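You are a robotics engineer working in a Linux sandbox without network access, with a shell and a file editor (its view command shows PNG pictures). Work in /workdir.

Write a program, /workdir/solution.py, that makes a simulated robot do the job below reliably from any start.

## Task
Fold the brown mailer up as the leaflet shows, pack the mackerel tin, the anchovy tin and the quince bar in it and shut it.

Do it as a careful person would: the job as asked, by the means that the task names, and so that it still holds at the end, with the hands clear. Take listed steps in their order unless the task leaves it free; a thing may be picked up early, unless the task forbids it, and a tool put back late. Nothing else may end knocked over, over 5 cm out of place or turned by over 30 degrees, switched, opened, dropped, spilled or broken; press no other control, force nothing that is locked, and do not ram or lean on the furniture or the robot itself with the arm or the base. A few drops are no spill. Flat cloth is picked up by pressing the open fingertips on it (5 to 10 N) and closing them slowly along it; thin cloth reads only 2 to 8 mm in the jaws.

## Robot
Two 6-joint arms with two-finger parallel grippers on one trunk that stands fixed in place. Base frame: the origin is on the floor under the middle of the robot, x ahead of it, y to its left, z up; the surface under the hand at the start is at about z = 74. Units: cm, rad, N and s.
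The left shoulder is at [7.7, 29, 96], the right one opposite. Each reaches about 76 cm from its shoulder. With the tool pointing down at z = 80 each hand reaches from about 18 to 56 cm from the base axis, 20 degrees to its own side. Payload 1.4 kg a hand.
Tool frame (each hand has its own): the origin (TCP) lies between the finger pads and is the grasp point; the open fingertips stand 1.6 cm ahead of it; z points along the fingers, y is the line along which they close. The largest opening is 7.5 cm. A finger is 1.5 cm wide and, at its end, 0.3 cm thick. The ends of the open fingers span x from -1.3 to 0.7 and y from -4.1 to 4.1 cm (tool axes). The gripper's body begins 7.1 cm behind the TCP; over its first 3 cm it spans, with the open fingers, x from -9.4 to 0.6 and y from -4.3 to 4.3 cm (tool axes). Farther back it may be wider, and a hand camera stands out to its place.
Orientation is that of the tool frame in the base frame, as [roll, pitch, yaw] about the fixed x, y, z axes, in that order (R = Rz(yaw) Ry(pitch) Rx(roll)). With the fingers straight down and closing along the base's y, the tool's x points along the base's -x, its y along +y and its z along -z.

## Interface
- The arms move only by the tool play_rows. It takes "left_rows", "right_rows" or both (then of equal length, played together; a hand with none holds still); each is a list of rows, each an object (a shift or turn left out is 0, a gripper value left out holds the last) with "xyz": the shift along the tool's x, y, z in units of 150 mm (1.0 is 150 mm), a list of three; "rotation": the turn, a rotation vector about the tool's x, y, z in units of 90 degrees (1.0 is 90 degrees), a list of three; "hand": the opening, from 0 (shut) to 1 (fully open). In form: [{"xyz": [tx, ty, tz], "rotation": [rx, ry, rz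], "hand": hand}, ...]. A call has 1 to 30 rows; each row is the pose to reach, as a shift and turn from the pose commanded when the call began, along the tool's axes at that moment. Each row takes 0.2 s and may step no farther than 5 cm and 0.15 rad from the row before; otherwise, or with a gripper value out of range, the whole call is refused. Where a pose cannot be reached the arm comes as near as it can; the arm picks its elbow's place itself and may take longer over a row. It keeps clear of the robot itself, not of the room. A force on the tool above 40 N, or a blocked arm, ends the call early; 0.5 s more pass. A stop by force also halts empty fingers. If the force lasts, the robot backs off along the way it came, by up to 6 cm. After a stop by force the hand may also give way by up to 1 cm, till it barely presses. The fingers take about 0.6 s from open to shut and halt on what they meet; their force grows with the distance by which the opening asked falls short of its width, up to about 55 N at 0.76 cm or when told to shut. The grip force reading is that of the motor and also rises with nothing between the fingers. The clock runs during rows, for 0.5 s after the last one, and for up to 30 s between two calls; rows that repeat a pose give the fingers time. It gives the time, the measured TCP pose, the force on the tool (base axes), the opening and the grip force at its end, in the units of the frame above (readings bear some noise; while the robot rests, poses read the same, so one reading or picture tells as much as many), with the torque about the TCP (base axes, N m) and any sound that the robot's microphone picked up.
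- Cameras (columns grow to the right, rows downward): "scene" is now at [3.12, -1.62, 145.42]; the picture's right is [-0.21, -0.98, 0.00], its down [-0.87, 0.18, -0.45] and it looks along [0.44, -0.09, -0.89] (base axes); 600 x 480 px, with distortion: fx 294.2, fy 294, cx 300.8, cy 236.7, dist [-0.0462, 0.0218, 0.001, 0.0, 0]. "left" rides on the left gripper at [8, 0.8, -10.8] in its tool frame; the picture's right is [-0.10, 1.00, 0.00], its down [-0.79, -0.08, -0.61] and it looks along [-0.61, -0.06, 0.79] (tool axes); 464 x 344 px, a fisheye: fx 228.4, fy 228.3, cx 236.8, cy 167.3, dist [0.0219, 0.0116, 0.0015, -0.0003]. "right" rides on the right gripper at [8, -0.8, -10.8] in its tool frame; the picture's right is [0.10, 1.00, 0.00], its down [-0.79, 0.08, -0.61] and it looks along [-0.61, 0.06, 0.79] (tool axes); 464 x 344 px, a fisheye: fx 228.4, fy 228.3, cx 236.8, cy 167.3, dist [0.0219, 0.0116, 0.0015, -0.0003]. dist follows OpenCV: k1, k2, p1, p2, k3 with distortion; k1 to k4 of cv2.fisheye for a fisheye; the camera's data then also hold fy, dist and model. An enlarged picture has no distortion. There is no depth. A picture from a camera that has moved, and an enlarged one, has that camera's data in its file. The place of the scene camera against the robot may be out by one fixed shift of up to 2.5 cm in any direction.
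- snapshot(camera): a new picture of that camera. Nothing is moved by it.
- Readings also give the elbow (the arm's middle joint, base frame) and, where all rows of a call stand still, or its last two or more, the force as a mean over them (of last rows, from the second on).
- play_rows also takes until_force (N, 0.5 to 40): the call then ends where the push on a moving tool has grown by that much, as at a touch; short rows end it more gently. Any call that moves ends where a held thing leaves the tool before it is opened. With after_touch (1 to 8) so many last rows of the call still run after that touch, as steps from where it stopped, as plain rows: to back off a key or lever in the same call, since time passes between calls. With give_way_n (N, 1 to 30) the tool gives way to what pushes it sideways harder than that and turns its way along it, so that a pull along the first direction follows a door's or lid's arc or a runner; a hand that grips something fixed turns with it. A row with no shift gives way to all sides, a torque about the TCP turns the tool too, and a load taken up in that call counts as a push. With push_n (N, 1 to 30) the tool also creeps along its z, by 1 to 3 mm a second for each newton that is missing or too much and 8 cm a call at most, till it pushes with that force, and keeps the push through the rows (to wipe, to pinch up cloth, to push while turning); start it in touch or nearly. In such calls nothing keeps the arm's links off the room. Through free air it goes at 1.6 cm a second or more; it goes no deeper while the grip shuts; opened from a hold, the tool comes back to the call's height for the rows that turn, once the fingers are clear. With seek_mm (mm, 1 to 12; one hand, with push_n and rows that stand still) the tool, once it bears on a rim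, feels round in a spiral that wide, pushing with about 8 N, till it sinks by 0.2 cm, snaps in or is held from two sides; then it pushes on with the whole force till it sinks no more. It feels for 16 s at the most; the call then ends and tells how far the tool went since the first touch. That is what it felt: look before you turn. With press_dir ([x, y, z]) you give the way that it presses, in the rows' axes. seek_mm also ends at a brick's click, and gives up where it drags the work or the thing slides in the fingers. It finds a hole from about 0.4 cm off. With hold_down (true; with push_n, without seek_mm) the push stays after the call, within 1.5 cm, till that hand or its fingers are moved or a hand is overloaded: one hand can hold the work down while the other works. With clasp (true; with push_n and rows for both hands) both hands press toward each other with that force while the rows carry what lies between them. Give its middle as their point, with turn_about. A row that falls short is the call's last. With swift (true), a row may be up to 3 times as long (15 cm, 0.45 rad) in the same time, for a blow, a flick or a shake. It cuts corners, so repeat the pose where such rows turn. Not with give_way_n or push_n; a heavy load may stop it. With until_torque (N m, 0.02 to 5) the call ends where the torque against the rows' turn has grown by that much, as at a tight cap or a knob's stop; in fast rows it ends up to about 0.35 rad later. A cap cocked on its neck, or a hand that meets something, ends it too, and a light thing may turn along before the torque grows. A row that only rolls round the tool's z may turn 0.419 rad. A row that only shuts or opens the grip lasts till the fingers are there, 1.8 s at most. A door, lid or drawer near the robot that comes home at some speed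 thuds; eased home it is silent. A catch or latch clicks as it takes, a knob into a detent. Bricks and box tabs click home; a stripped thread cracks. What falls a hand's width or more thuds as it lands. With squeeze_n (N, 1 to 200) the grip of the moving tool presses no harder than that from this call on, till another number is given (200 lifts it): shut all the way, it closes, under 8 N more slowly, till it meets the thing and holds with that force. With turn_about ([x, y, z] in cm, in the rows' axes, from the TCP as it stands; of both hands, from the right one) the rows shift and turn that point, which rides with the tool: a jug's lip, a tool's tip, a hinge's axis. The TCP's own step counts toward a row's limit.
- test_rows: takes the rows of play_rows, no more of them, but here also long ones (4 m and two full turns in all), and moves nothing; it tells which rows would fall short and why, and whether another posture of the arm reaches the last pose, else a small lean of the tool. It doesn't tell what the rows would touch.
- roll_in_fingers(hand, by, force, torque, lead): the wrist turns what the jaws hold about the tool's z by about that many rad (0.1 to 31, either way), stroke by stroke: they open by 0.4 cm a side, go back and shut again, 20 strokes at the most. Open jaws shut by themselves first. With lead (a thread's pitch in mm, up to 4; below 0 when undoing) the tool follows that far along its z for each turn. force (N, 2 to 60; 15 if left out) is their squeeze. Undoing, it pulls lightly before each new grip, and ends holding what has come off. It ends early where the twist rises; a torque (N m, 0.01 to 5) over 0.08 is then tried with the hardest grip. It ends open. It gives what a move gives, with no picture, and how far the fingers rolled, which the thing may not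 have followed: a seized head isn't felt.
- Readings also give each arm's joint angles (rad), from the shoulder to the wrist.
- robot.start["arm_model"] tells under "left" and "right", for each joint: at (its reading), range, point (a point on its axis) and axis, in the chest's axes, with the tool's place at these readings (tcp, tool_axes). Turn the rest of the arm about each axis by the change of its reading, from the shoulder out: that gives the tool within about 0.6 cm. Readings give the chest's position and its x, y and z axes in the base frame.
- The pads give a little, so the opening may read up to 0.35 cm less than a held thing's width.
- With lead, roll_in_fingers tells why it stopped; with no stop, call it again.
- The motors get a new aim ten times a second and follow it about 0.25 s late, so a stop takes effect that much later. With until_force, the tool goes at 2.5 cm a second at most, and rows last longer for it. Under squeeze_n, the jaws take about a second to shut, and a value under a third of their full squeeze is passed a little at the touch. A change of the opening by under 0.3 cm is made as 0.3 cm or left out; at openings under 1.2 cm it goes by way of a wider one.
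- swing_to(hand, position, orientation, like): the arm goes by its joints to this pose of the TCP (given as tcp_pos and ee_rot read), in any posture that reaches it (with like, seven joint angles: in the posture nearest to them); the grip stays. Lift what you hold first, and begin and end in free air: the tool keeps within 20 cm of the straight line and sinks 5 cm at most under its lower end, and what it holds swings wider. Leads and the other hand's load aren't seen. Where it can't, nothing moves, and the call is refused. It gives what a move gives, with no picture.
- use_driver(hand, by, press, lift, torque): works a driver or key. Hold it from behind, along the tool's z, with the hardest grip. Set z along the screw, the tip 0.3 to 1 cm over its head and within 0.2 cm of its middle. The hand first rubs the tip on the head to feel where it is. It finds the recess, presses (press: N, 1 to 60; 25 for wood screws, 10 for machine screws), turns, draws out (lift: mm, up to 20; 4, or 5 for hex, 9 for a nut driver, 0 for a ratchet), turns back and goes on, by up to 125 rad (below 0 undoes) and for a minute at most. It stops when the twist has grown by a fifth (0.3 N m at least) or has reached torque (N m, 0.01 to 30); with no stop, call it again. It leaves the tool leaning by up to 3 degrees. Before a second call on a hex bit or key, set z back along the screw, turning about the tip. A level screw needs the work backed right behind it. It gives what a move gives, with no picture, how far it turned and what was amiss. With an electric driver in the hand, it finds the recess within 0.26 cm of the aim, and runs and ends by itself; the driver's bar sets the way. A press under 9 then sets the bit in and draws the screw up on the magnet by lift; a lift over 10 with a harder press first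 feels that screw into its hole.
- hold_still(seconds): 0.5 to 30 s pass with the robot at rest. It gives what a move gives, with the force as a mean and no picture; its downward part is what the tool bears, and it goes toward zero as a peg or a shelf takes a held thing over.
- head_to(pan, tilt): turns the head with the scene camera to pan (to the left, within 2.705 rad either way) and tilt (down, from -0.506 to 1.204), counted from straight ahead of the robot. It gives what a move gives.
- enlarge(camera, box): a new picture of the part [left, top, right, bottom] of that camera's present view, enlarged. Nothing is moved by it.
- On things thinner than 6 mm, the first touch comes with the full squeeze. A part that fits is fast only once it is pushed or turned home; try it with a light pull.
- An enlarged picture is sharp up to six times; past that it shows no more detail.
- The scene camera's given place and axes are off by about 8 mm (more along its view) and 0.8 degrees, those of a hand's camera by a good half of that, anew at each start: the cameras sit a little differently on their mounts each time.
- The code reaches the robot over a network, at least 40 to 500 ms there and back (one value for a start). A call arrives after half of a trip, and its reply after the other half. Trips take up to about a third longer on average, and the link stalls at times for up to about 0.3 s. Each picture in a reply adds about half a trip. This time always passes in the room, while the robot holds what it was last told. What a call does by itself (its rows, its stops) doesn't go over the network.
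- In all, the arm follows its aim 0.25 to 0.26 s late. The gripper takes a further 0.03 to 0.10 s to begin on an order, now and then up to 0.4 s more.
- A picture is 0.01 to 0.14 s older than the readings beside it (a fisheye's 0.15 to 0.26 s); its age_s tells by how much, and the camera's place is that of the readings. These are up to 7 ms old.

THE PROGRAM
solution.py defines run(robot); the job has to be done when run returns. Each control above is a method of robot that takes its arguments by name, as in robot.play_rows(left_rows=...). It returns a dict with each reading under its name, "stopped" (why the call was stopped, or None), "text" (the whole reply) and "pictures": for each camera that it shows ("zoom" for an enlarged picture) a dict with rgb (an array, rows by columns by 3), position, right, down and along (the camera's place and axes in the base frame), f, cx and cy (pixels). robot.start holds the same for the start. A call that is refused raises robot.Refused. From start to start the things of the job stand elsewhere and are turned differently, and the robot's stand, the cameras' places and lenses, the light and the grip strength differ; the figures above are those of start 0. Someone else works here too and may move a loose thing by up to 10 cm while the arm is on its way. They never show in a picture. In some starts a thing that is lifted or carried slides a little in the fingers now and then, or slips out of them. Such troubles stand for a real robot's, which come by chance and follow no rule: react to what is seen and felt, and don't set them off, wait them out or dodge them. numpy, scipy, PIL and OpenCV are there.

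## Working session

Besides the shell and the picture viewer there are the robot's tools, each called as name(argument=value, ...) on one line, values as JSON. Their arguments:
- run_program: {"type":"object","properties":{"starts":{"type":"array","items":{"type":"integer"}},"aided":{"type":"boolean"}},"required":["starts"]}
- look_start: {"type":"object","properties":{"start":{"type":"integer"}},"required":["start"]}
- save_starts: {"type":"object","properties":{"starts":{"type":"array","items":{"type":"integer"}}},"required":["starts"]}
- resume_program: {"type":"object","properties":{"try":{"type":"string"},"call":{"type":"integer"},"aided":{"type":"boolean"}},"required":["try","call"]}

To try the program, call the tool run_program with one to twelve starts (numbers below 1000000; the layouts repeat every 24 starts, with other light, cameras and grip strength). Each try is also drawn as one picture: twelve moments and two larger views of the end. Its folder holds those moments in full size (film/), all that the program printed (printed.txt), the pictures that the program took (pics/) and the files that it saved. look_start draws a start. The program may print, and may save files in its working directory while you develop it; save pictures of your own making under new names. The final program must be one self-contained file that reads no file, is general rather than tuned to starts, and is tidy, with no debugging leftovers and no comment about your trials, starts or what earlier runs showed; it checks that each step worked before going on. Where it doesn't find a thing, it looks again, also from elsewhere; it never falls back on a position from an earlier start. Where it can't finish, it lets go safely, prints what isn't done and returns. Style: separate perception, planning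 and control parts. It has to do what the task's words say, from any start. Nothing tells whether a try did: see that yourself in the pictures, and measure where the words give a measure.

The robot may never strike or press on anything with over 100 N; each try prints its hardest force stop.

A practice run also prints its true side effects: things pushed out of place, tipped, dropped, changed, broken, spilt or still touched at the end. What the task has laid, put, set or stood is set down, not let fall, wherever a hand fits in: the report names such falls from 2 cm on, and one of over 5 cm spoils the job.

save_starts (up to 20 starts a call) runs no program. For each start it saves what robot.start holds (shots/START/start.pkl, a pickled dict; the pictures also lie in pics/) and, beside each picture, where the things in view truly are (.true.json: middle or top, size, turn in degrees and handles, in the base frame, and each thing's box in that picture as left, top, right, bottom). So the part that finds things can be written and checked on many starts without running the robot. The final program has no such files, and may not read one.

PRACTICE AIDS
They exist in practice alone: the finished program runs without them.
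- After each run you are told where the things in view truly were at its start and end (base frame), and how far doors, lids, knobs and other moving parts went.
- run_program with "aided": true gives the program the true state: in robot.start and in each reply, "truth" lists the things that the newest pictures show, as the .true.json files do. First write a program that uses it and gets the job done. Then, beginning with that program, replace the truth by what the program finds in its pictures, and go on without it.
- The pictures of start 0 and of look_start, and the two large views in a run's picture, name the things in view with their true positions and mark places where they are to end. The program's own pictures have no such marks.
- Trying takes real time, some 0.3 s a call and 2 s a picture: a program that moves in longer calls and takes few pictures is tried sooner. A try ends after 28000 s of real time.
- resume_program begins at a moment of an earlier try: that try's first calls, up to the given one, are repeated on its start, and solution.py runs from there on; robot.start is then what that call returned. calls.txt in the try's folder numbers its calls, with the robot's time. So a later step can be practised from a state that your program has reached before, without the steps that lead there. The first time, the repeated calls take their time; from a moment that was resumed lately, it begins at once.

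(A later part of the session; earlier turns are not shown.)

```bash
cd /workdir && cat src/4_arms.py
```

```text
# ======================================================================================
# Control
# ======================================================================================

class Arms:
    """Plays moves. The joints are springs, so a force is had by commanding past the aim."""

    ROW_SHIFT, ROW_TURN, ROWS_A_CALL = 4.8, 8.3, 30

    def __init__(self, robot):
        self.robot = robot
        self.readings = robot.start
        self.errors = {hand: ArmErrors(hand) for hand in SIDE}
        self.commanded = {hand: self.read_pose(hand) for hand in SIDE}
        self.aims = {hand: self.present_aim(hand) for hand in SIDE}
        self.relaxed = set()
        self.clicks = 0

    def call(self, name, **arguments):
        try:
            reply = getattr(self.robot, name)(**arguments)
        except self.robot.Refused as refusal:
            raise Mishap(f'{name} was refused: {refusal}') from refusal
        if 'left_tcp_pos' in reply:
            self.readings = reply
        self.clicks += str(reply.get('heard')).count('click')
        return reply

    def read_pose(self, hand):
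        return (np.array(self.readings[f'{hand}_tcp_pos'], float),
                Rotation.from_euler('xyz', self.readings[f'{hand}_ee_rot']).as_matrix())

    def joints(self, hand):
        joints = inverse_kinematics(hand, *self.read_pose(hand))
        return np.delete(self.readings[f'{hand}_joint angles'], 2) if joints is None else joints

    def opening(self, hand):
        return self.readings[f'{hand}_grip_width']

    def present_aim(self, hand):
        position, rotation = self.errors[hand].true_pose(self.joints(hand))
        return Aim(position + rotation @ FINGERTIP, rotation)

    def lag(self, hand):
        """How far a hand has stayed behind its aim, in the direction in which it pushes."""
        aim, present = self.aims[hand], self.present_aim(hand)
        return (aim.point - present.position - present.rotation @ aim.tool_point) @ unit(aim.force)

    def joints_for(self, hand, aim):
        """The joint angles to command for an aim."""
        errors = self.errors[hand]
        joints = errors.joints_for(aim.position, aim.rotation)
        if joint_margin(joints) < -0.2:
            raise Mishap(f'the {hand} hand cannot reach {np.round(aim.point, 1)}')
        axes, points, _, _ = joint_chain(hand, joints + errors.offsets)
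        give = np.cross(axes, aim.point - errors.shift - points) @ aim.force / JOINT_STIFFNESS
        for share in (1, 0.8, 0.6, 0.4, 0.2):
            command = np.clip(joints + share * give, JOINT_LOW + 0.01, JOINT_HIGH - 0.01)
            if not give.any() or body_gap(*arm_spheres(hand, command)) > 1:
                break
        return command

    def command_for(self, hand, aim):
        return forward_kinematics(hand, self.joints_for(hand, aim))

    @staticmethod
    def rows_needed(starts, ends, shift, turn):
        return max([1] + [math.ceil(max(np.linalg.norm(end[0] - starts[hand][0]) / shift,
                                        np.linalg.norm(turn_vector(starts[hand][1].T @ end[1])) / turn))
                          for hand, end in ends.items()])

    def swing(self, hand, aim):
        joints = self.joints_for(hand, aim)
        position, rotation = forward_kinematics(hand, joints)
        reply = self.call('swing_to', hand=hand, position=position.tolist(), like=np.insert(joints, 2, 0).tolist(),
                          orientation=Rotation.from_matrix(rotation).as_euler('xyz').tolist())
        self.commanded[hand], self.aims[hand] = (position, rotation), aim
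        self.check(reply)

    def note_stop(self):
        """After a stop, both hands are commanded to where they are, so that they press no more."""
        self.commanded = {hand: self.read_pose(hand) for hand in SIDE}
        self.relaxed = {hand for hand in SIDE if np.any(self.aims[hand].force)}

    def check(self, reply):
        if reply['stopped'] or 'out of reach' in reply['text']:
            self.note_stop()
            raise Mishap(reply['stopped'] or 'a hand fell short of its aim')

    def rows_of(self, move):
        """A move cut into rows, each an aim for every hand that takes part."""
        rows, last = [], {hand: self.aims[hand].but() for hand in move.paths}
        for index in range(max(map(len, move.paths.values()))):
            goals = {hand: path[min(index, len(path) - 1)] for hand, path in move.paths.items()}
            count = self.rows_needed(*({hand: self.command_for(hand, aims[hand]) for hand in goals} for aims in (last, goals)),
                                     move.step, move.turn)
            rows += [{hand: last[hand].toward(goal, row / count) for hand, goal in goals.items()}
                     for row in range(1, count + 1)]
            last = rows[-1]
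        return rows + rows[-1:] * move.wait

    def as_row(self, hand, position, rotation, opening):
        origin, axes = self.commanded[hand]
        row = {'xyz': (axes.T @ (position - origin) / 15).tolist(), 'rotation': (turn_vector(axes.T @ rotation) / 90).tolist()}
        return row if opening is None else {**row, 'hand': min(float(opening) / FULL_OPENING, 1.0)}

    def play_some(self, rows, move):
        """Plays as many of a move's rows as one call takes, and gives the rest."""
        rows = [{**{hand: self.aims[hand].but() for hand in self.relaxed}, **row} for row in rows]
        hands, poses, used = list(rows[0]), [self.commanded], [0]
        while used[-1] < len(rows) and len(poses) <= self.ROWS_A_CALL:
            goals = {hand: self.command_for(hand, aim) for hand, aim in rows[used[-1]].items()}
            count = self.rows_needed(poses[-1], goals, self.ROW_SHIFT, self.ROW_TURN)
            steps = {hand: Aim(*poses[-1][hand][:2]).toward(Aim(*goal), 1 / count) for hand, goal in goals.items()}
            poses.append({hand: (step.point, step.rotation, rows[used[-1]][hand].opening) for hand, step in steps.items()})
            used.append(used[-1] + (count == 1))
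        arguments = {f'{hand}_rows': [self.as_row(hand, *pose[hand]) for pose in poses[1:]] for hand in hands}
        if move.squeeze:
            arguments['squeeze_n'] = move.squeeze
        reply = self.call('play_rows', **arguments)
        stop, self.relaxed = reply['stopped'] or '', set()
        if 'left the tool' in stop:
            # Card that gives way at the fingers stops a call, too. What has to be held is checked afterwards.
            self.note_stop()
            stopped_in = next((int(word) for word in stop.split() if word.isdigit()), 1)
            return rows[used[min(stopped_in, len(used) - 1) - 1]:]
        for hand in hands:
            self.commanded[hand], self.aims[hand] = poses[-1][hand][:2], rows[max(used[-1] - 1, 0)][hand]
        if stop and move.firm:
            self.aims.update({hand: self.aims[hand].slack() for hand in move.paths})
            self.note_stop()
            return []
        self.check(reply)
        return rows[used[-1]:]

    def play(self, move):
        if self.relaxed - set(move.paths) and move.squeeze:
            self.play(Move({hand: [self.aims[hand].but()] for hand in self.relaxed}))
        rows = self.play_some(self.rows_of(move), move)
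        for _ in range(len(rows) + 5):
            rows = rows and self.play_some(rows, replace(move, squeeze=None))
        if rows:
            raise Mishap('a move keeps being stopped')
        hand = next(iter(move.paths))
        while 0 < np.linalg.norm(self.aims[hand].force) < move.insist and self.lag(hand) > 0.7:
            aim = self.aims[hand]
            self.play(Move({hand: [aim.but(force=aim.force + 1.5 * unit(aim.force))]}, step=0.7))
        if move.within and self.lag(hand) > move.within:
            raise Mishap(f'the {hand} hand has met something on its way')
        if move.holds and not self.holds(hand, move.holds):
            raise Mishap(f'the {hand} fingers stand {self.opening(hand)} cm apart, which does not fit the {move.holds[0]}')

    def holds(self, hand, thing):
        _, least, most = thing
        return least <= self.opening(hand) <= most

    def run(self, *plans):
        for move in itertools.chain(*plans):
            self.play(move)

    def withdraw(self):
        """Lets go, backs off along the fingers and takes both hands to rest. A hold on the box is given up last."""
        self.aims, self.relaxed = {hand: self.present_aim(hand) for hand in SIDE}, set()
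        for hand in sorted(SIDE, key=lambda hand: (0.1 < self.opening(hand) < 0.75, -self.aims[hand].point[2])):
            here = self.aims[hand]
            if math.dist(here.point, rest_aim(hand).point) > 3:
                opening = np.interp(self.opening(hand), (0.08, 0.1, 0.75, 0.8), (0, 2.2, 2.7, 6.8))
                ways = [here.shifted(0.5 * UP).drawn_back(distance) for distance in (10, 7, 4)]
                clear = next((aim for aim in ways if feasible(hand, aim, 0)), here.shifted(7 * UP))
                for move in (Move({hand: [here.but(opening=opening)]}, wait=4, squeeze=FULL_SQUEEZE), Move({hand: [clear]}),
                             Move({hand: [clear.shifted((2, 10 * SIDE[hand], 4))]}, step=3)):
                    with suppress(Mishap):
                        self.play(move)
            with suppress(Mishap):
                self.swing(hand, rest_aim(hand))


class Eyes:
    """Takes pictures, corrects the cameras' places, and looks again where it does not find a thing."""

    HEAD_TILT = 1.05

    def __init__(self, arms):
        self.arms = arms
        self.correction = np.zeros(6)
        self.wide = self.table = None

    def picture(self, name, **arguments):
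        pictures = self.arms.call(name, **arguments)['pictures']
        return View(pictures['zoom' if name == 'enlarge' else arguments['camera']])

    def turn_head(self, pan=0.0):
        self.arms.call('head_to', pan=pan, tilt=self.HEAD_TILT)
        self.wide = self.picture('snapshot', camera='scene')

    def hide_arm(self, view, hand, fingers_only=False):
        errors = self.arms.errors[hand]
        centres, radii = arm_spheres(hand, self.arms.joints(hand) + errors.offsets, self.arms.opening(hand))
        chosen = radii < (0.5 if fingers_only else np.inf)
        view.cover(centres[chosen] + errors.shift, radii[chosen])

    def scene_view(self, points=None, margin=0):
        """The whole picture of the head's camera, or enlarged the part within `margin` pixels of some points."""
        if points is None:
            view = self.picture('snapshot', camera='scene')
        else:
            pixels = self.wide.pixels(np.atleast_2d(points))
            reach = min(np.ptp(pixels, axis=0).max() / 2 + margin, 200)
            middle = np.clip((pixels.min(0) + pixels.max(0)) / 2, reach, self.wide.size - reach)
            view = self.picture('enlarge', camera='scene', box=[int(edge) for edge in (*(middle - reach), *(middle + reach))])
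        view.place = nudged(view.place, self.correction)
        for hand in SIDE:
            self.hide_arm(view, hand)
        return view

    def hand_view(self, hand):
        """A picture of a hand's camera, and where that camera is read to sit on the tool."""
        view = self.picture('snapshot', camera=hand)
        mount = mount_of(view, *self.arms.read_pose(hand))
        view.place = hand_camera_place(self.arms.errors[hand], self.arms.joints(hand), mount)
        return view, mount

    def search(self, name, locate):
        """What `locate` finds in the head's view, else in the hands' views, else with the head turned."""
        found = locate(self.scene_view())
        for hand in SIDE:
            if found is None:
                found = locate(self.hand_view(hand)[0])
        for hand in SIDE:
            if found is None:
                self.arms.swing(hand, rest_aim(hand).shifted((0, -24 * SIDE[hand], 8)))
                self.turn_head(0.6 * SIDE[hand])
                found = locate(self.scene_view())
                self.arms.swing(hand, rest_aim(hand))
                self.turn_head()
        if found is None:
            raise Mishap(f'the {name} is nowhere to be seen')
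        return found

    def find_blank(self):
        return self.search('flat mailer', locate_blank)

    def find_good(self, good):
        place = self.search(good.name, lambda view: locate_good(view, good, self.table))
        closer = self.good_near(good, place)
        return place if closer is None else closer

    def good_near(self, good, place, hand=None, floor=0.0):
        view = self.hand_view(hand)[0] if hand else self.scene_view(on_table(place), 80)
        found = locate_good(view, good, self.table, place, floor)
        return locate_glaring_good(view, good, place) if found is None and hand else found

    def mailer_view(self, guesses, unsure):
        """An enlarged picture that holds the mailer, however the unsure creases stand."""
        shapes = guesses + [guesses[0].but(dict.fromkeys(unsure, 0))]
        return self.scene_view(np.vstack([cut_edges(shape)[0] for shape in shapes]), 20)

    def follow_mailer(self, guesses, unsure):
        """Fits the mailer where it is guessed to be or, if it is not there, wherever it lies on the table."""
        evidence = CardEvidence(self.mailer_view(guesses, unsure), guesses[0])
        found = fit_mailer(evidence, guesses, unsure)
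        if evidence.misfit(found) > 25:
            wide = CardEvidence(self.scene_view(), found)
            found = fit_mailer(wide, [found] + [one for shape in guesses for one in likely_placings(wide, shape)], unsure)
            evidence = CardEvidence(self.mailer_view([found], unsure), found)
            found = fit_mailer(evidence, [found], unsure)
        if evidence.misfit(found) > 90:
            raise Mishap('the mailer is not to be seen in any shape that it should have')
        return found

    def follow_lid(self, mailer):
        """Measures the lid and its flap from the side. From above, a lid that is ajar looks much like a shut one."""
        self.arms.play(Move({'left': [side_view_aim(Frame(mailer.pose))]}, step=4.5, wait=2))
        view = self.hand_view('left')[0]
        self.hide_arm(view, 'right')
        self.hide_arm(view, 'left', fingers_only=True)
        self.arms.run(plan_rest('left'))
        guesses = [mailer.but({'lid': lid, 'flap': flap, 'right wing': 100}) for lid, flap in ((90, 90), (55, 10), (55, 60))]
        found = fit_mailer(CardEvidence(view, mailer), guesses, ('lid', 'flap'))
        return mailer.but({crease: found[crease] for crease in ('lid', 'flap', 'right wing')})

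    def calibrate(self):
        """Measures the errors of both arms and of the head's camera on the flat blank, and gives the blank."""
        self.correction = np.zeros(6)
        blank = self.find_blank()
        middle, sightings = Frame(blank.pose).point(*PIVOT), {hand: [] for hand in SIDE}
        before = self.scene_view(middle, 125)
        place, share = camera_over_blank(before, blank, before.place)
        for hand in SIDE:
            self.arms.errors[hand] = ArmErrors(hand)
            for aim in calibration_aims(hand, blank):
                self.arms.swing(hand, aim)
                view, mount = self.hand_view(hand)
                seen, fitting = camera_over_blank(view, blank, swivel_onto_blank(view, blank))
                if fitting > 0.3:
                    sightings[hand].append(Sighting(view, self.arms.joints(hand), mount, seen))
            self.arms.swing(hand, rest_aim(hand))
        later, later_share = camera_over_blank(self.scene_view(middle, 125), blank, place)
        rim = rim_of(blank)[0]
        if min(share, later_share) < 0.45 or abs(before.pixels(rim, later) - before.pixels(rim, place)).max() > 2.5:
            raise Mishap('the blank has not lain still in plain view')
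        if min(map(len, sightings.values())) < 4:
            raise Mishap("a hand's camera has not shown the blank well")
        self.arms.errors, pose = fit_arm_errors(sightings, blank.pose)
        self.correction = place_change(before.place, carried_along(place, blank.pose, pose))
        self.table = locate_table(self.scene_view())
        return Mailer(zip(('x', 'y', 'yaw'), pose))
```

```bash
cd /workdir && cat src/5_job.py
```

```text
class Job:
    """The steps in their order. Each is checked by a look and tried again if it has not worked."""

    # Where the goods are set down in the box: x, y and the height of what they lie on.
    SPOTS = {MACKEREL: (-3.9, 0.8, CARD), ANCHOVY: (2.8, 0.8, CARD), QUINCE: (-3.9, 0.8, CARD + MACKEREL.height)}

    def __init__(self, robot):
        self.arms = Arms(robot)
        self.eyes = Eyes(self.arms)
        self.mailer = None
        self.places, self.in_box = {}, {}
        self.unsure = ()
        self.wing_pressed = False

    def achieve(self, what, is_done, action, creases=(), tries=3):
        """Repeats an action until it shows as done. `creases` are those that it may leave at any angle."""
        self.unsure, upset = creases, False
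        for attempt in range(tries + 1):
            try:
                if upset:
                    self.arms.withdraw()
                    if self.mailer:
                        self.look()
                    upset = False
                if is_done():
                    return
                if attempt < tries:
                    action(attempt)
            except Mishap as mishap:
                print(f'Trying to {what}: {mishap}.')
                upset = True
        raise Mishap(f'could not {what}')

    def look(self, expected=(), pose=None, unsure=None):
        """Brings what is known of the mailer up to date, and gives its pose."""
        moved = {} if pose is None else dict(zip(('x', 'y', 'yaw'), pose))
        guess, unsure = self.mailer.but({**dict(expected), **moved}), self.unsure if unsure is None else unsure
        unchanged = guess.but({name: self.mailer[name] for name in (*POSE_KINDS, *unsure)})
        self.mailer = self.eyes.follow_mailer([guess] + [unchanged] * (unchanged != guess), unsure)
        return self.mailer.pose

    def note(self, angles):
        self.mailer = self.mailer.but(angles)

    def lies_at(self, goal, distance=2.0, angle=5.0):
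        return math.dist(self.mailer.pose[:2], goal[:2]) < distance and abs(wrap(self.mailer['yaw'] - goal[2])) < angle

    def let_go(self, *hands):
        for hand in hands:
            self.arms.run(plan_let_go(hand, self.arms.aims[hand]))
        self.arms.run(plan_rest(*hands))

    # ---- Getting ready

    def stand_ready(self):
        for hand in SIDE:
            self.arms.swing(hand, rest_aim(hand))
        self.eyes.turn_head()

    def get_ready(self):
        self.stand_ready()
        self.achieve('measure the arms', lambda: self.mailer, self.calibrate)
        self.achieve('lay the blank ready', lambda: not self.goods_in_the_way() and self.lies_at(FLAT_POSE, 1.6),
                     self.make_room, tries=28)

    def calibrate(self, _):
        self.mailer = self.eyes.calibrate()

    def goods_in_the_way(self):
        self.places = {good: self.eyes.find_good(good) for good in GOODS}
        return [good for good in GOODS if not out_of_the_way(self.places[good])]

    def make_room(self, attempt):
        """Parks the nearest good that is in the way or, once there is none, slides the blank."""
        waiting = [good for good in GOODS if not out_of_the_way(self.places[good])]
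        if waiting:
            self.park(min(waiting, key=lambda good: reach_to(self.places[good])))
            self.look()
        else:
            self.slide_blank(min(6 + attempt / 2, 12))

    def slide_blank(self, press):
        self.arms.run(plan_slide_blank(self.mailer.pose, FLAT_POSE, press), plan_rest())
        self.look(pose=self.eyes.find_blank().pose)

    # ---- The goods

    def clutter(self, good):
        return Clutter(good, self.places, self.mailer, self.eyes.table)

    def park(self, good):
        """Brings a good nearer to a place where it is out of the way and easy to take, or makes room for it."""
        place, clutter = self.places[good], self.clutter(good)
        hand = hand_for(place)
        grip = grip_on(hand, place, clutter)
        if grip is None:
            self.arms.run(plan_slide(hand, good, place, clutter))
        elif parking_places(hand, place, clutter, grip[3]):
            self.put_aside(hand, good, 0)
        else:
            self.put_aside(hand, max(set(GOODS) - {good}, key=lambda other: self.places[other][1] * SIDE[hand]), -1)
        self.arms.run(plan_rest(hand))

    def put_aside(self, hand, good, choice):
        grip, clutter = self.pick_up(hand, good, LEANS), self.clutter(good)
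        spots = parking_places(hand, grip, clutter, grip[3])
        if not spots:
            raise Mishap(f'there is no room to put the {good.name} aside')
        goal = np.append(spots[choice], grip[3])
        self.arms.run(plan_carry(hand, good, grip, goal, clutter), plan_set_down(hand, good, grasp_aim(goal)))

    def pick_up(self, hand, good, leans):
        """Grasps a good, following it with the hand's camera on the way down, and gives the grip."""
        place = self.places[good]
        for _ in range(3):
            grip = None if place is None else grip_on(hand, place, self.clutter(good), leans)
            if grip is None:
                break
            self.arms.run(plan_approach(hand, grip))
            place = self.eyes.good_near(good, grip, hand)
            if fits_grip(place, grip):
                grip[:3] = *place[:2], grip[2] + wrap(2 * (place[2] - grip[2])) / 2
                self.arms.run(plan_straddle(hand, grip))
                place = self.eyes.good_near(good, grip, hand)
                if place is None or math.dist(place[:2], grip[:2]) < 3.2:
                    self.arms.run(plan_grasp(hand, good, grip))
                    return grip
                self.arms.run(plan_approach(hand, grip))
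        raise Mishap(f'the {good.name} is no longer where it was seen')

    def packed(self, good):
        """Looks for a good, first in the box, and tells whether it lies there."""
        frame = Frame(self.mailer.pose)
        place = self.eyes.good_near(good, frame.point(*self.SPOTS[good]), floor=self.SPOTS[good][2])
        self.places[good] = self.eyes.find_good(good) if place is None else place
        x, y, _ = self.in_box[good] = frame.local(on_table(self.places[good]))
        return abs(x) < 8 and abs(y) < 5

    def put_in(self, good):
        hand = hand_for(self.places[good])
        if grip_on(hand, self.places[good], self.clutter(good), [PACKING_LEAN]) is None:
            return self.park(good)
        if not self.lies_at(WORK_POSE, 4, 12):
            return self.shift_box(WORK_POSE)
        spot = np.array(self.SPOTS[good])
        if good == QUINCE:
            spot[0] = self.in_box[MACKEREL][0]
        grip = self.pick_up(hand, good, [PACKING_LEAN])
        self.arms.run(plan_carry(hand, good, grip, beside_box(hand, self.mailer.pose), self.clutter(good)))
        try:
            self.arms.run(plan_into_box(hand, good, self.look(), spot))
        except Mishap:
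            if self.arms.holds(hand, width_of(good)):
                self.arms.run(plan_out_of_box(hand, good, self.mailer.pose, self.arms.present_aim(hand)))
            raise
        self.arms.run(plan_rest(hand))
        self.look()

    def pack(self):
        for good in GOODS:
            self.achieve(f'pack the {good.name}', lambda: self.packed(good), lambda _: self.put_in(good), ('back',), 12)

    # ---- Folding

    def raise_front_wall(self, attempt):
        if self.mailer['front'] > 35:
            self.grip_front('left', 56)
        elif self.lies_at(FLAT_POSE, 2.2, 7):
            pose = self.mailer.pose
            self.arms.run(plan_lift_front_edge(pose, attempt))
            self.arms.run(plan_take_front_edge(pose, self.arms.aims['right']))
        else:
            return self.slide_blank(9)
        self.arms.run(plan_fold_front_wall(self.look({'front': 50, 'back': 7, 'tilt': 8})))
        self.note({'left front ear': -11, 'right front ear': -11})
        self.slide_box('left', self.look({'front': 85, 'back': 12, 'tilt': 2}, PRESSING_POSE), LID_POSE)

    def grip_front(self, hand, upright=85, press=0):
        self.arms.run(plan_grip_front(hand, Frame(self.mailer.pose, 'left'), self.mailer, upright, press, lean=0))

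    def raise_back_wall(self, attempt):
        angle = self.mailer['back']
        if angle < 40 or not self.lies_at(LID_POSE, 4, 10):
            if not self.arms.holds('left', FRONT_WALL):
                self.grip_front('left', press=3)
                self.slide_box('left', self.look({'front': 85, 'tilt': 2}), LID_POSE)
            if angle < 40:
                self.arms.run(plan_reach_under_lid(self.mailer.pose))
            self.arms.run(plan_let_go('left', self.arms.aims['left'], 2.3, 5.5))
        self.arms.run(plan_hold_base(self.mailer.pose, 5 if angle < 40 else 25))
        self.note({'tilt': 0})
        pose = self.look({'front': 65}, unsure=WALLS)
        self.arms.run(plan_fold_back_wall(pose, angle, attempt, self.arms.aims['left']), plan_rest())
        self.look({'back': 86, 'left back ear': -14, 'right back ear': -14}, unsure=WALLS)

    def slide_box(self, hand, pose, goal):
        self.arms.run(plan_slide_box(hand, self.arms.aims[hand], pose, goal))
        self.look({'front': 85}, goal)

    def turn_box(self, _):
        hand, goal = ('right', WORK_POSE) if self.lies_at(WORK_POSE, 15, 45) else ('left', HALFWAY_POSE)
        self.grip_front(hand)
        self.arms.run(plan_slide_box(hand, self.arms.aims[hand], self.mailer.pose, goal))
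        self.let_go(hand)
        self.look({'front': 83}, goal)

    def shift_box(self, goal):
        """Slides the finished box by its front wall, which the right hand may hold already."""
        if not self.arms.holds('right', FRONT_WALL):
            self.arms.run(plan_hold_packed_box(Frame(self.mailer.pose, 'left')))
        self.arms.run(plan_slide_box('right', self.arms.aims['right'], self.mailer.pose, goal))
        self.let_go('right')
        self.look(pose=goal)

    def fold_ears(self, side, ends):
        frame = Frame(self.mailer.pose, side)
        self.arms.run(plan_press(frame.far, base_hold(frame), 11),
                      *(plan_fold_ear(frame, end, self.mailer[end]) for end in ends),
                      plan_rest(frame.near), plan_lift_off(frame.far, base_hold(frame), 12), plan_rest(frame.far))
        self.look({f'{side} {end} ear': 87 for end in ends})

    def open_ears(self, side):
        return [end for end in ('back', 'front') if self.mailer[f'{side} {end} ear'] < 70]

    def side_locked(self, side):
        """Only a side whose tabs are in their slots stays upright by itself."""
        return self.mailer[f'{side} outer'] > 78

    def side_bend(self, side):
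        return sum(self.mailer[f'{side} {part}'] for part in ('outer', 'top', 'inner'))

    def hold_front(self, side):
        """The far hand takes the front wall, unless it has it, and holds it upright. Gives the frame."""
        frame = Frame(self.mailer.pose, side)
        if not self.arms.holds(frame.far, FRONT_WALL):
            self.arms.run(plan_grip_front(frame.far, frame, self.mailer, press=8))
            self.look({'front': 88})
        return Frame(self.mailer.pose, side)

    def lift_side(self, side):
        self.arms.run(plan_lift_side(self.hold_front(side)), plan_rest(side))
        self.look({f'{side} outer': 14})

    def right_back_wall(self, frame):
        """The lid's weight bends the back wall outward, which lifts its ears into the fold of the side walls."""
        for _ in range(4):
            self.arms.run(plan_right_wall(frame, 'back', self.mailer['back']))
            self.look({'back': 87}, unsure=WALLS)
            if self.mailer['back'] > 84:
                return
        raise Mishap('the back wall does not stay upright')

    def roll_side(self, side):
        frame, clicks = self.hold_front(side), self.arms.clicks
        if self.side_bend(side) - self.mailer[f'{side} outer'] > 45:
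            self.arms.run(plan_regain_side(frame, self.mailer[f'{side} outer']))
        else:
            if not self.side_locked(frame.far) and self.side_bend(side) < 28:
                self.right_back_wall(frame)
            self.arms.run(plan_turn_side_over(frame))
        self.arms.run(plan_roll_side_down(frame))
        for count, squeeze in enumerate((14, 12, 16, 12, 16, 10, 14, 12, 16)):
            if self.arms.clicks >= clicks + 2:
                break
            if count == 5 and not self.side_locked(frame.far):
                # A back wall that leans outward lifts its ear into the fold.
                self.let_go(frame.far)
                self.arms.run(plan_right_wall(Frame(self.mailer.pose, frame.far), 'back', 80), plan_rest(frame.far),
                              plan_grip_front(frame.far, frame, Mailer(front=87), press=15))
            self.arms.run(plan_lock_side(frame, squeeze))
        self.arms.run(plan_leave_side(frame), plan_rest(side))
        locked = {f'{side} outer': 90, f'{side} top': 80, f'{side} inner': 99, f'{side} front ear': 90, f'{side} back ear': 90}
        self.look({'front': 90, 'back': 90, **locked})
        if self.side_locked(side):
            if self.arms.clicks < clicks + 2:
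                self.arms.run(plan_press_ridge(Frame(self.mailer.pose, side)), plan_rest(side))
            self.let_go(frame.far)
            self.look(locked)
        if self.side_locked(side):
            self.note(locked)

    def fold(self):
        self.achieve('raise the front wall', lambda: self.mailer['front'] > 60, self.raise_front_wall, (*WALLS, 'tilt'), 10)
        self.achieve('raise the back wall', lambda: self.mailer['back'] > 82, self.raise_back_wall, (*WALLS, 'tilt'), 4)
        self.achieve('turn the box', lambda: self.lies_at(WORK_POSE), self.turn_box, WALLS, 5)
        for side in ('left', 'right'):
            self.achieve(f'fold the {side} ears in', lambda: not self.open_ears(side),
                         lambda _: self.fold_ears(side, self.open_ears(side)),
                         (*WALLS, f'{side} front ear', f'{side} back ear'))
            self.note({f'{side} {end} ear': 88 for end in END})
        for side in ('right', 'left'):
            creases = *WALLS, f'{side} outer', f'{side} top', f'{side} inner'
            self.achieve(f'lift the {side} wall', lambda: self.side_bend(side) > 6, lambda _: self.lift_side(side), creases[:3])
            self.achieve(f'lock the {side} wall', lambda: self.side_locked(side), lambda _: self.roll_side(side), creases, 4)

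    # ---- Shutting

    def fold_left_wing(self, _):
        frame = Frame(self.mailer.pose, 'left')
        self.arms.run(plan_hold_packed_box(frame), plan_fold_wing(frame, self.mailer['left wing']))
        self.wing_pressed = True
        self.arms.run(plan_leave_wing(frame), plan_rest('left'))
        self.look({'left wing': 96})

    def lid_is_shut(self):
        if self.mailer['lid'] > 25:
            self.mailer = self.eyes.follow_lid(self.mailer)
        return self.mailer['lid'] > 84

    def bend_flap(self, frame, lid, goal):
        """Pushes the flap round in steps, each from where the fingertip has got to, and gives the force that it took.
        A fingertip that is led too far ahead slips toward the crease."""
        def lid_by_feel():
            return swing_of(frame.local(self.arms.present_aim('right').point) - LID_HINGE)[0]

        holder, unloaded = self.arms.aims['right'], lid_by_feel()
        for _ in range(3):
            self.arms.run(plan_reach_flap(frame, lid, self.mailer['flap']))
            loaded, flap, lever, push = lid, self.mailer['flap'] - 3, FLAP_LEVER, 3
            while 2.5 < lever < 7 and push < 14:
                self.arms.run(plan_push_flap(frame, loaded, flap, lever, push, holder))
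                loaded = lid + lid_by_feel() - unloaded
                reached, lever = place_on_flap(frame, loaded, self.arms.present_aim('left').point)
                if reached > goal and 2.5 < lever < 7:
                    return push
                flap, push = reached, max(push + np.clip((flap + 10 - reached) / 4, -1.5, 2), 2.5)
            self.arms.run(plan_leave_flap(frame, lid, max(flap, 10)))
        raise Mishap('the fingertip keeps slipping on the flap')

    def shut_lid(self, _):
        frame, lid = Frame(self.mailer.pose), self.mailer['lid']
        if lid > 70:
            self.arms.run(plan_push_lid_down(frame, lid))
        else:
            if lid > 25:
                self.arms.run(plan_retake_lid(frame, lid))
            else:
                self.arms.run(plan_hold_packed_box(frame), plan_fold_wing(frame, self.mailer['right wing']), plan_take_lid(frame))
            self.arms.run(plan_lower_lid(frame, lid))
            frame = Frame(self.look({'right wing': 172, 'lid': LID_ON_FINGER}, unsure=()))
            if self.mailer['flap'] < 20:
                # The first bend takes the most force, so it is made while the lid is propped.
                self.bend_flap(frame, LID_ON_FINGER, 48)
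                self.arms.run(plan_leave_flap(frame, LID_ON_FINGER, 55))
            self.arms.run(plan_raise_lid(frame))
            frame = Frame(self.look({'lid': LID_FOR_TUCKING, 'flap': max(self.mailer['flap'], 25)}, unsure=()))
            push = self.bend_flap(frame, LID_FOR_TUCKING, 100)
            self.arms.run(plan_tuck_flap(frame, np.clip(push, 5.5, 7.5)), plan_press_lid_home(frame))
        self.arms.run(plan_rest())
        self.look({'lid': 90, 'flap': 90, 'right wing': 100})

    def shut(self):
        self.achieve('fold the left wing', lambda: self.wing_pressed and self.mailer['left wing'] > 78, self.fold_left_wing,
                     ('left wing', 'lid'), 4)
        self.achieve('place the box for shutting', lambda: self.lies_at(SHUTTING_POSE) and not self.arms.holds('right', FRONT_WALL),
                     lambda _: self.shift_box(SHUTTING_POSE), ('lid',), 4)
        self.achieve('shut the lid', self.lid_is_shut, self.shut_lid, ('lid', 'flap', 'right wing'), 4)

    def carry_out(self):
        stages = {'laying out the work': self.get_ready, 'folding the mailer': self.fold,
                  'packing the goods': self.pack, 'shutting the lid': self.shut}
        for index, stage in enumerate(stages.values()):
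            try:
                stage()
            except Exception as trouble:
                print(f'Stopped: {trouble}. Not done: {", ".join(list(stages)[index:])}.')
                self.arms.withdraw()
                return
        print('The mailer is folded, packed and shut.')


def run(robot):
    Job(robot).carry_out()
```

```bash
cd /workdir && sed -n 1,420p src/3_plan.py
```

```text
# ======================================================================================
# Planning
# ======================================================================================

@dataclass(frozen=True)
class Aim:
    """A point of the tool is to be at a place and push there with a force. No opening keeps the last one."""
    point: np.ndarray
    rotation: np.ndarray
    force: tuple = (0, 0, 0)
    opening: float = None
    tool_point: tuple = tuple(FINGERTIP)

    @property
    def position(self):
        return self.point - self.rotation @ self.tool_point

    def but(self, **changes):
        return replace(self, **{'opening': None, **changes})

    def slack(self, opening=None):
        return self.but(force=(0, 0, 0), opening=opening)

    def shifted(self, by, opening=None):
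        return replace(self.slack(opening), point=self.point + by)

    def drawn_back(self, distance, opening=None):
        return self.shifted(-distance * self.rotation[:, 2], opening)

    def toward(self, goal, part):
        start = self.position + self.rotation @ goal.tool_point
        return replace(goal, point=start + part * (goal.point - start),
                       rotation=self.rotation @ turned(*part * turn_vector(self.rotation.T @ goal.rotation)),
                       force=np.add(np.multiply(1 - part, self.force), np.multiply(part, goal.force)),
                       opening=self.opening if goal.opening is None else goal.opening)


@dataclass
class Move:
    """Aims for one hand or both, passed in step with each other."""
    paths: dict
    step: float = 2.0      # cm a row
    turn: float = 8.0      # degrees a row
    wait: int = 0          # rows at rest at the end
    squeeze: float = None  # limit of the grip's force from here on
    insist: float = 0.0    # the first hand's last push may grow to this force while the hand lags
    within: float = None   # the most by which the first hand may lag in the end
    firm: bool = False     # a stop by force only ends the move
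    holds: tuple = None    # what must be in the fingers afterwards: name, least and most width


FULL_SQUEEZE = 200
PAD = 0.1  # from a fingertip's pad to its middle
FLAT_POSE = np.array([41.0, 12.0, 180.0])     # the front wall lies before the left hand
PRESSING_POSE = np.array([38.5, 20.0, 173.0])  # the left wrist can press that wall right over
LID_POSE = np.array([38.0, 7.0, 180.0])       # the right hand reaches under the lid
HALFWAY_POSE = np.array([39.0, 3.0, -120.0])  # the left hand hands over to the right one
WORK_POSE = np.array([39.0, 0.0, -90.0])      # the front wall faces the robot
SHUTTING_POSE = np.array([42.5, 0.0, -80.0])  # the right wrist can follow the lid down


class Frame:
    """The mailer's frame. For its left side it is mirrored, so that one plan serves both sides:
    the hand `near` works at +x and the hand `far` comes from -x."""

    def __init__(self, pose, side='right'):
        self.near, self.far = side, OTHER[side]
        self.origin = np.array([pose[0], pose[1], TABLE])
        self.axes = turned(z=pose[2]) @ np.diag([-SIDE[side], 1, 1])
        self.tool_mirror = np.diag([1, -SIDE[side], 1])

    def tilted(self, tilt):
        """The frame of a base that is lifted at its front."""
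        frame = copy.copy(self)
        frame.origin, frame.axes = self.origin + 6.4 * cos_sin(tilt)[1] * UP, self.axes @ turned(x=-tilt)
        return frame

    def point(self, x, y, z=0.0):
        return self.origin + self.axes @ (x, y, z)

    def local(self, point):
        return self.axes.T @ (point - self.origin)

    def aim(self, point, rotation, force=(0, 0, 0), opening=None, tool_point=FINGERTIP):
        return Aim(self.point(*point), self.axes @ rotation @ self.tool_mirror, self.axes @ force, opening,
                   self.tool_mirror @ tool_point)


def finger(offset):
    """The tool point at the tip of a finger that stands this far along the tool's y."""
    return FINGERTIP + (0, offset, 0)


def feasible(hand, aim, margin=0.1):
    joints = inverse_kinematics(hand, aim.position, aim.rotation)
    return joint_margin(joints) > margin and joints[2] > 0.65 and body_gap(*arm_spheres(hand, joints)) > 1.3


def rest_aim(hand):
    return Aim(np.array([27.0, 42.0 * SIDE[hand], 94.0]), leaning(0, 0, 180))


def plan_rest(*hands):
    yield Move({hand: [rest_aim(hand)] for hand in hands or SIDE}, step=4.5)


def plan_press(hand, aim, above):
    """Sets the shut fingers down and lets the force of the aim grow."""
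    yield Move({hand: [aim.shifted(above * UP, 0), aim.shifted(1.7 * UP)]}, step=4)
    yield Move({hand: [aim.but(force=-4 * UP), aim]}, step=0.8)


def plan_lift_off(hand, aim, distance=6):
    yield Move({hand: [aim.slack(), aim.shifted(UP), aim.shifted(UP).drawn_back(distance)]})


def plan_let_go(hand, aim, opening=3.3, distance=9):
    yield Move({hand: [aim.slack()] + [aim.slack(opening)] * 3 + [aim.drawn_back(distance)]}, squeeze=FULL_SQUEEZE)


def calibration_aims(hand, mailer, count=13):
    """Postures in free air, as unlike each other as can be, from which the hand's camera shows the blank."""
    target, options = Frame(mailer.pose).point(*PIVOT), []
    for x, y, z, tilt, toward, camera in itertools.product(
            (35, 45), (2, 16), (83, 89), (15, 35, 55), (80, 130, 180), range(0, 360, 45)):
        aim = Aim(np.array([x, y * SIDE[hand], z]), leaning(tilt, toward * SIDE[hand], camera))
        sight = aim.rotation.T @ (target - aim.position) - (8, 0, -10.8)
        if unit(sight) @ (-0.7, 0, 0.71) > 0.7 and feasible(hand, aim, 0.15):
            joints = inverse_kinematics(hand, aim.position, aim.rotation)
            centres, radii = arm_spheres(hand, joints)
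            if (centres[:, 2] - radii).min() > TABLE + 6 and (centres[:, 0] + radii).max() < 57:
                options.append((unit(sight) @ (-0.45, 0, 0.89), joints * (1, 1, 1, 1, 2, 0.7), aim))
    chosen = [max(options, key=lambda option: option[0])]
    while len(chosen) < count:
        chosen.append(max(options, key=lambda option: option[0] ** 3 * min(np.linalg.norm(option[1] - other[1])
                                                                           for other in chosen)))
    return [aim for _, _, aim in sorted(chosen, key=lambda option: option[1][5])]


# ---- Moving the goods. A place is x, y and yaw; a grip is x, y, the camera's side and the lean toward it.

PACKING_LEAN = 25
LEANS = (PACKING_LEAN, 12, 0, 38, -12)
GRASP_HEIGHT, OVER_WALL = 0.35, 9.8


def on_table(place, height=0.0):
    return np.array([place[0], place[1], TABLE + height])


def hand_for(place):
    return 'left' if place[1] > 0 else 'right'


def reach_to(place):
    return math.dist(place[:2], shoulder(hand_for(place))[:2])


def homeward(hand, place):
    return heading_of(shoulder(hand) - on_table(place))


def grasp_aim(grip, lift=0.0):
    return Aim(on_table(grip, GRASP_HEIGHT + lift), leaning(grip[3], grip[2], grip[2]))


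def width_of(good):
    return good.name, good.width - 0.5, good.width + 0.3


def top_of(good, place):
    """Points all over a good's top."""
    grid = itertools.product(np.linspace(-0.5, 0.5, 13) * good.length, np.linspace(-0.5, 0.5, 7) * good.width, [good.height])
    return np.array(list(grid)) @ turned(z=place[2]).T + on_table(place)


class Clutter:
    """What a good, and the hand that moves it, have to keep clear of."""

    def __init__(self, good, places, mailer, table):
        grid = np.array(list(itertools.product(np.linspace(0, 1, 21), np.linspace(0, 1, 15))))
        card = [(low + grid * (high - low)) @ rotation[:, :2].T + shift
                for low, high, rotation, shift in zip(PANEL_LOW, PANEL_HIGH, *mailer.placements())]
        points = np.vstack(card + [top_of(other, place) for other, place in places.items() if other != good])
        self.everything, self.raised = KDTree(points[:, :2]), KDTree(points[points[:, 2] > TABLE + 1])
        self.good, self.table = good, table

    def room_at(self, place):
        """How far the good would lie from other things and from the table's edge."""
        top = top_of(self.good, place)[:, :2]
        return min(self.everything.query(top)[0].min(), self.table.inset(*top.T).min() + 2)

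    def bars(self, way):
        return min(self.raised.query(on_table(point, 2))[0] for point in way) < 7

    def admits(self, hand, aim, opening=FULL_OPENING):
        if not feasible(hand, aim):
            return False
        centres, radii = arm_spheres(hand, inverse_kinematics(hand, aim.position, aim.rotation), opening)
        return (self.raised.query(centres)[0] - radii).min() > 0.4


def grip_on(hand, place, clutter, leans=LEANS):
    """A grip across a good at this place; None if the hand cannot take it there."""
    headings = sorted((place[2], place[2] + 180), key=lambda heading: abs(wrap(heading - homeward(hand, place))))
    for heading, lean in itertools.product(headings, leans):
        grip = np.array([*place[:2], heading, lean])
        if all(clutter.admits(hand, grasp_aim(grip, lift).drawn_back(back))
               for lift, back in ((0, 0), (1.2, 0), (4, 0), (2.3, 3.3), (1.2, 6.7), (0, 10))):
            return grip
    return None


def fits_grip(place, grip):
    return place is not None and math.dist(place[:2], grip[:2]) < 2 and abs(wrap(2 * (place[2] - grip[2]))) < 24


def out_of_the_way(place, margin=0.0):
    """Whether a good lies outside the room that the blank and the hands sweep."""
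    pivot = Frame(FLAT_POSE).point(*PIVOT)
    nearest = pivot[0], np.clip(place[1], pivot[1] - 10, pivot[1])
    return math.dist(place[:2], nearest) > BLANK_RADIUS + 7 + margin and abs(place[1]) > 27


def spots_for(hand, xs, ys):
    """Places on a hand's side, each pointing at its shoulder."""
    return [np.array([x, y * SIDE[hand], homeward(hand, (x, y * SIDE[hand]))]) for x in xs for y in ys]


def parking_places(hand, place, clutter, lean):
    """The free places out of the way, at either end of the hand's easy reach, the nearest first."""
    spots = sorted(spots_for(hand, (38, 39.5, 51.5, 53.5), np.arange(39, 54, 1.5)), key=lambda spot: math.dist(spot[:2], place[:2]))
    return [spot for spot in spots if out_of_the_way(spot, 1.8) and clutter.room_at(spot) > 2
            and all(grip_on(hand, spot, clutter, [one]) is not None for one in {lean, PACKING_LEAN})]


def sliding_goal(hand, place, clutter):
    """A place where the hand can take a good, with as free a way to it as there is."""
    def merit(spot):
        room = [min(clutter.room_at((*point, place[2])), 3.5) for point in np.linspace(place[:2], spot[:2], 9)[2:]]
        return 10 * room[-1] + 6 * min(room) + 6 * np.mean(room) - math.dist(place[:2], spot[:2])

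    for spot in sorted(spots_for(hand, range(39, 64, 3), range(12, 52, 3)), key=merit, reverse=True):
        short = spot[:2] - 2.5 * level(spot[2])[:2]
        if math.dist(spot[:2], place[:2]) > 3 and all(
                grip_on(hand, (*short, place[2] + turn), clutter) is not None for turn in (-10, 10)):
            return spot
    raise Mishap('there is no room to slide a good to')


def sliding_aim(hand, good, place, roll):
    """Shut fingers on a good's top. With the camera rolled to one side the hand can lean far back."""
    toward = homeward(hand, place)
    rotation = leaning(np.interp(reach_to(place), (36, 54, 64, 72, 76), (0, 25, 42, 58, 68)), toward, toward - roll * SIDE[hand])
    return Aim(on_table(place, good.height), rotation, -min(good.squeeze - 0.5, 7) * UP)


def plan_slide(hand, good, place, clutter):
    """Draws a good toward a better place with a fingertip on the far rim of its top. The fingertip creeps,
    and at the near rim it would tip the good over, so the stroke is short."""
    goal = sliding_goal(hand, place, clutter)
    way = unit(on_table(goal) - on_table(place))
    to_rim = 1 / max(np.abs(cos_sin(heading_of(way) - place[2])) / (good.length / 2 - 0.4, good.width / 2 - 0.4))
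    behind = max(part * to_rim for part in (0, 0.4, 0.7, 1) if not part or reach_to(on_table(place) - part * to_rim * way) < 73)
    stroke = min(math.dist(place[:2], goal[:2]) + 1, 1.5 * (behind + to_rim - 0.6) + 1)
    strokes = [[sliding_aim(hand, good, on_table(place) + (part * (stroke - late) - behind + late) * way, roll)
                for part in (0, 0.5, 1)] for late in (0, behind / 2) for roll in (90, 0, -90)]
    aims = next((aims for aims in strokes if clutter.admits(hand, aims[0], 0)), strokes[0])
    yield from plan_press(hand, aims[0], 4)
    yield Move({hand: [aim.but(force=aim.force + 2.5 * way) for aim in aims[1:]]}, step=0.8)
    yield Move({hand: [aims[-1].slack(), aims[-1].shifted(7 * UP)]})


def plan_approach(hand, grip):
    yield Move({hand: [grasp_aim(grip).drawn_back(10, FULL_OPENING)]}, step=4.5)


def plan_straddle(hand, grip):
    """The open fingers come just below a good's top, where they would press only lightly if it had been moved."""
    yield Move({hand: [grasp_aim(grip, 3.5)] * 2 + [grasp_aim(grip, 1.3)]}, step=1)


def plan_grasp(hand, good, grip):
    aim = grasp_aim(grip)
    yield Move({hand: [aim.but(force=-2 * UP)]}, step=1)
    yield Move({hand: [aim.but(opening=good.width + 1.2)]}, squeeze=good.squeeze)
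    yield Move({hand: [aim.but(opening=0)]}, wait=18, holds=width_of(good))


def plan_carry(hand, good, grip, goal, clutter):
    """Carries a good low over the table, turning it the way that the wrist can go."""
    way = np.linspace(grip[:2], goal[:2], 8)
    rolls = np.linspace(*(wrap(end[2] - homeward(hand, end)) for end in (grip, goal)), 8)
    lift = 4.5 if clutter.bars(way) else 2
    yield Move({hand: [grasp_aim(grip, lift)]}, step=1, holds=width_of(good))
    yield Move({hand: [grasp_aim((*at, homeward(hand, at) + roll, grip[3]), lift) for at, roll in zip(way, rolls)]},
               step=2.5, holds=width_of(good))


def plan_set_down(hand, good, aim):
    yield Move({hand: [aim.shifted(UP), aim.but(force=-3 * UP)]}, step=1, within=2.7)
    yield Move({hand: [aim.slack(good.width + 0.9)] * 4 + [aim.shifted(3 * UP)]}, squeeze=FULL_SQUEEZE)
    yield Move({hand: [aim.shifted(7 * UP).drawn_back(3)]})


def beside_box(hand, pose):
    """The grip with which a good waits before it is lifted over the side wall."""
    return np.array([*Frame(pose, hand).point(17.5, -0.5)[:2], pose[2] - 90, PACKING_LEAN])


def plan_into_box(hand, good, pose, spot):
    """Lifts a good over the side wall, with room for it to sag in the fingers, and sets it down at `spot`."""
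    def at(short, lift):
        return grasp_aim((*Frame(pose).point(spot[0], spot[1] - short)[:2], pose[2] - 90, PACKING_LEAN), lift)

    yield Move({hand: [grasp_aim(beside_box(hand, pose), OVER_WALL), at(0.9, OVER_WALL), at(0.5, 7)]}, step=3, holds=width_of(good))
    yield from plan_set_down(hand, good, at(0, spot[2]))


def plan_out_of_box(hand, good, pose, aim):
    """Takes back a good that has not gone in."""
    beside = beside_box(hand, pose)
    high = grasp_aim(beside, OVER_WALL)
    yield Move({hand: [aim.shifted((high.point[2] - aim.point[2]) * UP), high]})
    yield from plan_set_down(hand, good, grasp_aim(beside))


# ---- Sliding the flat blank

FINGER_SPOTS = [(0, -9), (0, 9.5), (0, 19), (0, 28)] + [(m * x, y) for m in (1, -1) for x, y in (
    (7, -9.5), (12.5, -9.3), (12.5, 9.3), (7.5, 3.5), (7.5, -3.5), (13.5, 3.5), (13.5, -3.5), (20.5, 3), (20.5, -3),
    (7, 9.5), (6.5, 16), (6.5, 22), (5, 28))]


def reaching(hand, point):
    """The hand leaning toward its shoulder, the more the farther off the point is."""
    far = math.dist(shoulder(hand)[:2], point[:2])
    return leaning(min(np.interp(far, (40, 54, 64), (12, 35, 45)), 3 * (point[0] - 31)), *2 * [homeward(hand, point)])


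def poses_between(pose, goal, part, count):
    """Poses for part of the way to a goal, turning about the pivot."""
    start, end = (np.append(Frame(p).point(*PIVOT)[:2], pose[2] + wrap(p[2] - pose[2])) for p in (pose, goal))
    return [np.append(Frame(p).point(*-PIVOT)[:2], p[2]) for p in np.linspace(start, start + part * (end - start), count)]


def sliding_tracks(pose, goal):
    """Tracks for two fingertips, far apart on the blank, that take it as far as they can toward a goal."""
    if np.linalg.norm(Frame(pose).point(*PIVOT) - Frame(goal).point(*PIVOT)) > 9:
        goal = np.append(Frame(goal).point(*PIVOT)[:2] - (turned(z=pose[2]) @ PIVOT)[:2], pose[2])
    turn, options = abs(wrap(goal[2] - pose[2])), []
    for part in np.array([1, 0.75, 0.5, 0.3]) * min(1.25, 75 / max(turn, 1)):
        frames = [Frame(p) for p in poses_between(pose, goal, part, 2 + int(turn * part / 12))]
        tracks = [np.array([frame.point(*spot, CARD) for frame in frames]) for spot in FINGER_SPOTS]
        left, right = ([track for track in tracks if 30 < track[:, 0].min() and track[:, 0].max() < 54
                        and (track[:, 1] * SIDE[hand]).min() > -6
                        and all(feasible(hand, Aim(p, reaching(hand, p))) for p in track[[0, -1]])] for hand in SIDE)
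        options += [(part * min(np.linalg.norm(a[0] - b[0]), 34) ** 1.5, {'left': a, 'right': b})
                    for a, b in itertools.product(left, right) if (a[:, 1] - b[:, 1]).min() > 15]
    if not options:
        raise Mishap('the blank lies out of reach')
    return max(options, key=lambda option: option[0])[1]


def plan_slide_blank(pose, goal, press):
    paths = {}
    for hand, track in sliding_tracks(pose, goal).items():
        ways = np.gradient(track, axis=0)
        ways /= np.maximum(np.linalg.norm(ways, axis=1, keepdims=True), 0.3)
        paths[hand] = [Aim(point, reaching(hand, point), press * (0.55 * way - UP)) for point, way in zip(track, ways)]
    yield Move({hand: [path[0].shifted(6 * UP, 0), path[0].shifted(1.5 * UP)] for hand, path in paths.items()}, step=4)
    yield Move({hand: [path[0].but(force=-press * UP)] for hand, path in paths.items()}, step=0.8)
    yield Move(paths)
    yield Move({hand: [path[-1].slack(), path[-1].shifted(5 * UP)] for hand, path in paths.items()})


# ---- The front and back walls. Card springs back by almost half, so each crease is bent far past its angle.

FRONT_WALL = ('front wall', 0.1, 1.2)


def plan_lift_front_edge(pose, attempt):
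    """The right hand holds the back wall down while a left fingertip pushes against the blank's front
    edge and takes it up by friction. The back crease gives, and the edge stays clear of the table."""
    frame, x, radius = Frame(pose), (5, 4, -2.5, 6)[attempt % 4], 19.06

    def at_edge(out, z, force=(0, 0), angle=0):
        rotation = turned(x=angle / 4) @ turned(z=12) @ turned(y=8) @ leaning(10, -90, 0)
        return frame.aim((x, 6.4 - out, z), rotation, (0, *force), FULL_OPENING, finger(FULL_OPENING / 2 + PAD))

    def on_arc(angle, push=8.0, lift=1.5, gap=0.0):
        c, s = cos_sin(angle)
        return at_edge((radius + gap) * c, (radius + gap) * s, (push * c + lift * s, lift * c - push * s), angle)

    def holding(brace=0):
        return frame.aim((x, 9.5, CARD), leaning(25, 90, 0), (0, -brace, -22))

    yield from plan_press('right', holding(), 7)
    yield Move({'left': [at_edge(radius + 2.5, 6), at_edge(radius + 1.4, 1.2)]}, step=4)
    yield Move({'left': [at_edge(radius + 1.4, 0, (0, -4))]}, step=1)
    yield Move({'left': [at_edge(radius, 0, (9, -3))], 'right': [holding(4)]}, step=0.7)
    yield Move({'left': [on_arc(angle) for angle in (0, 1, 2.5, *np.linspace(5, 54, 8))]}, step=3)
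    yield Move({'left': [on_arc(54, 0, 0), on_arc(54, 0, 0, 2.5)], 'right': [holding()]}, step=1.5)


def front_wall_aim(pose, angle, radius=3.0, press=0.0, opening=None):
    """The left hand's hold on the front wall, pushing with the middle of its pads."""
    c, s = cos_sin(angle)
    return Frame(pose).aim((2.5, -6.4 - (radius + 2) * c, CARD / 2 + (radius + 2) * s), leaning(90 - angle, -90, 0),
                           (0, 0, -press), opening, FINGERTIP - 2 * UP)


def plan_take_front_edge(pose, holder):
    """Pinches the raised front edge and bends the wall upright."""
    def under(out, z, opening=FULL_OPENING):
        return Frame(pose).aim((2.5, -6.4 - out, z), leaning(45, -90, 0), (0, 0, 0), opening, finger(opening / 2 + PAD))

    yield Move({'left': [under(11, 9), under(8, 1.2), under(5.5, 1.2), under(3.2, 3)]}, step=3)
    yield Move({'left': [under(2.8, 3.2, opening) for opening in (6, 4.5, 3, 1.5, 0)]}, wait=4, squeeze=FULL_SQUEEZE,
               holds=FRONT_WALL)
```

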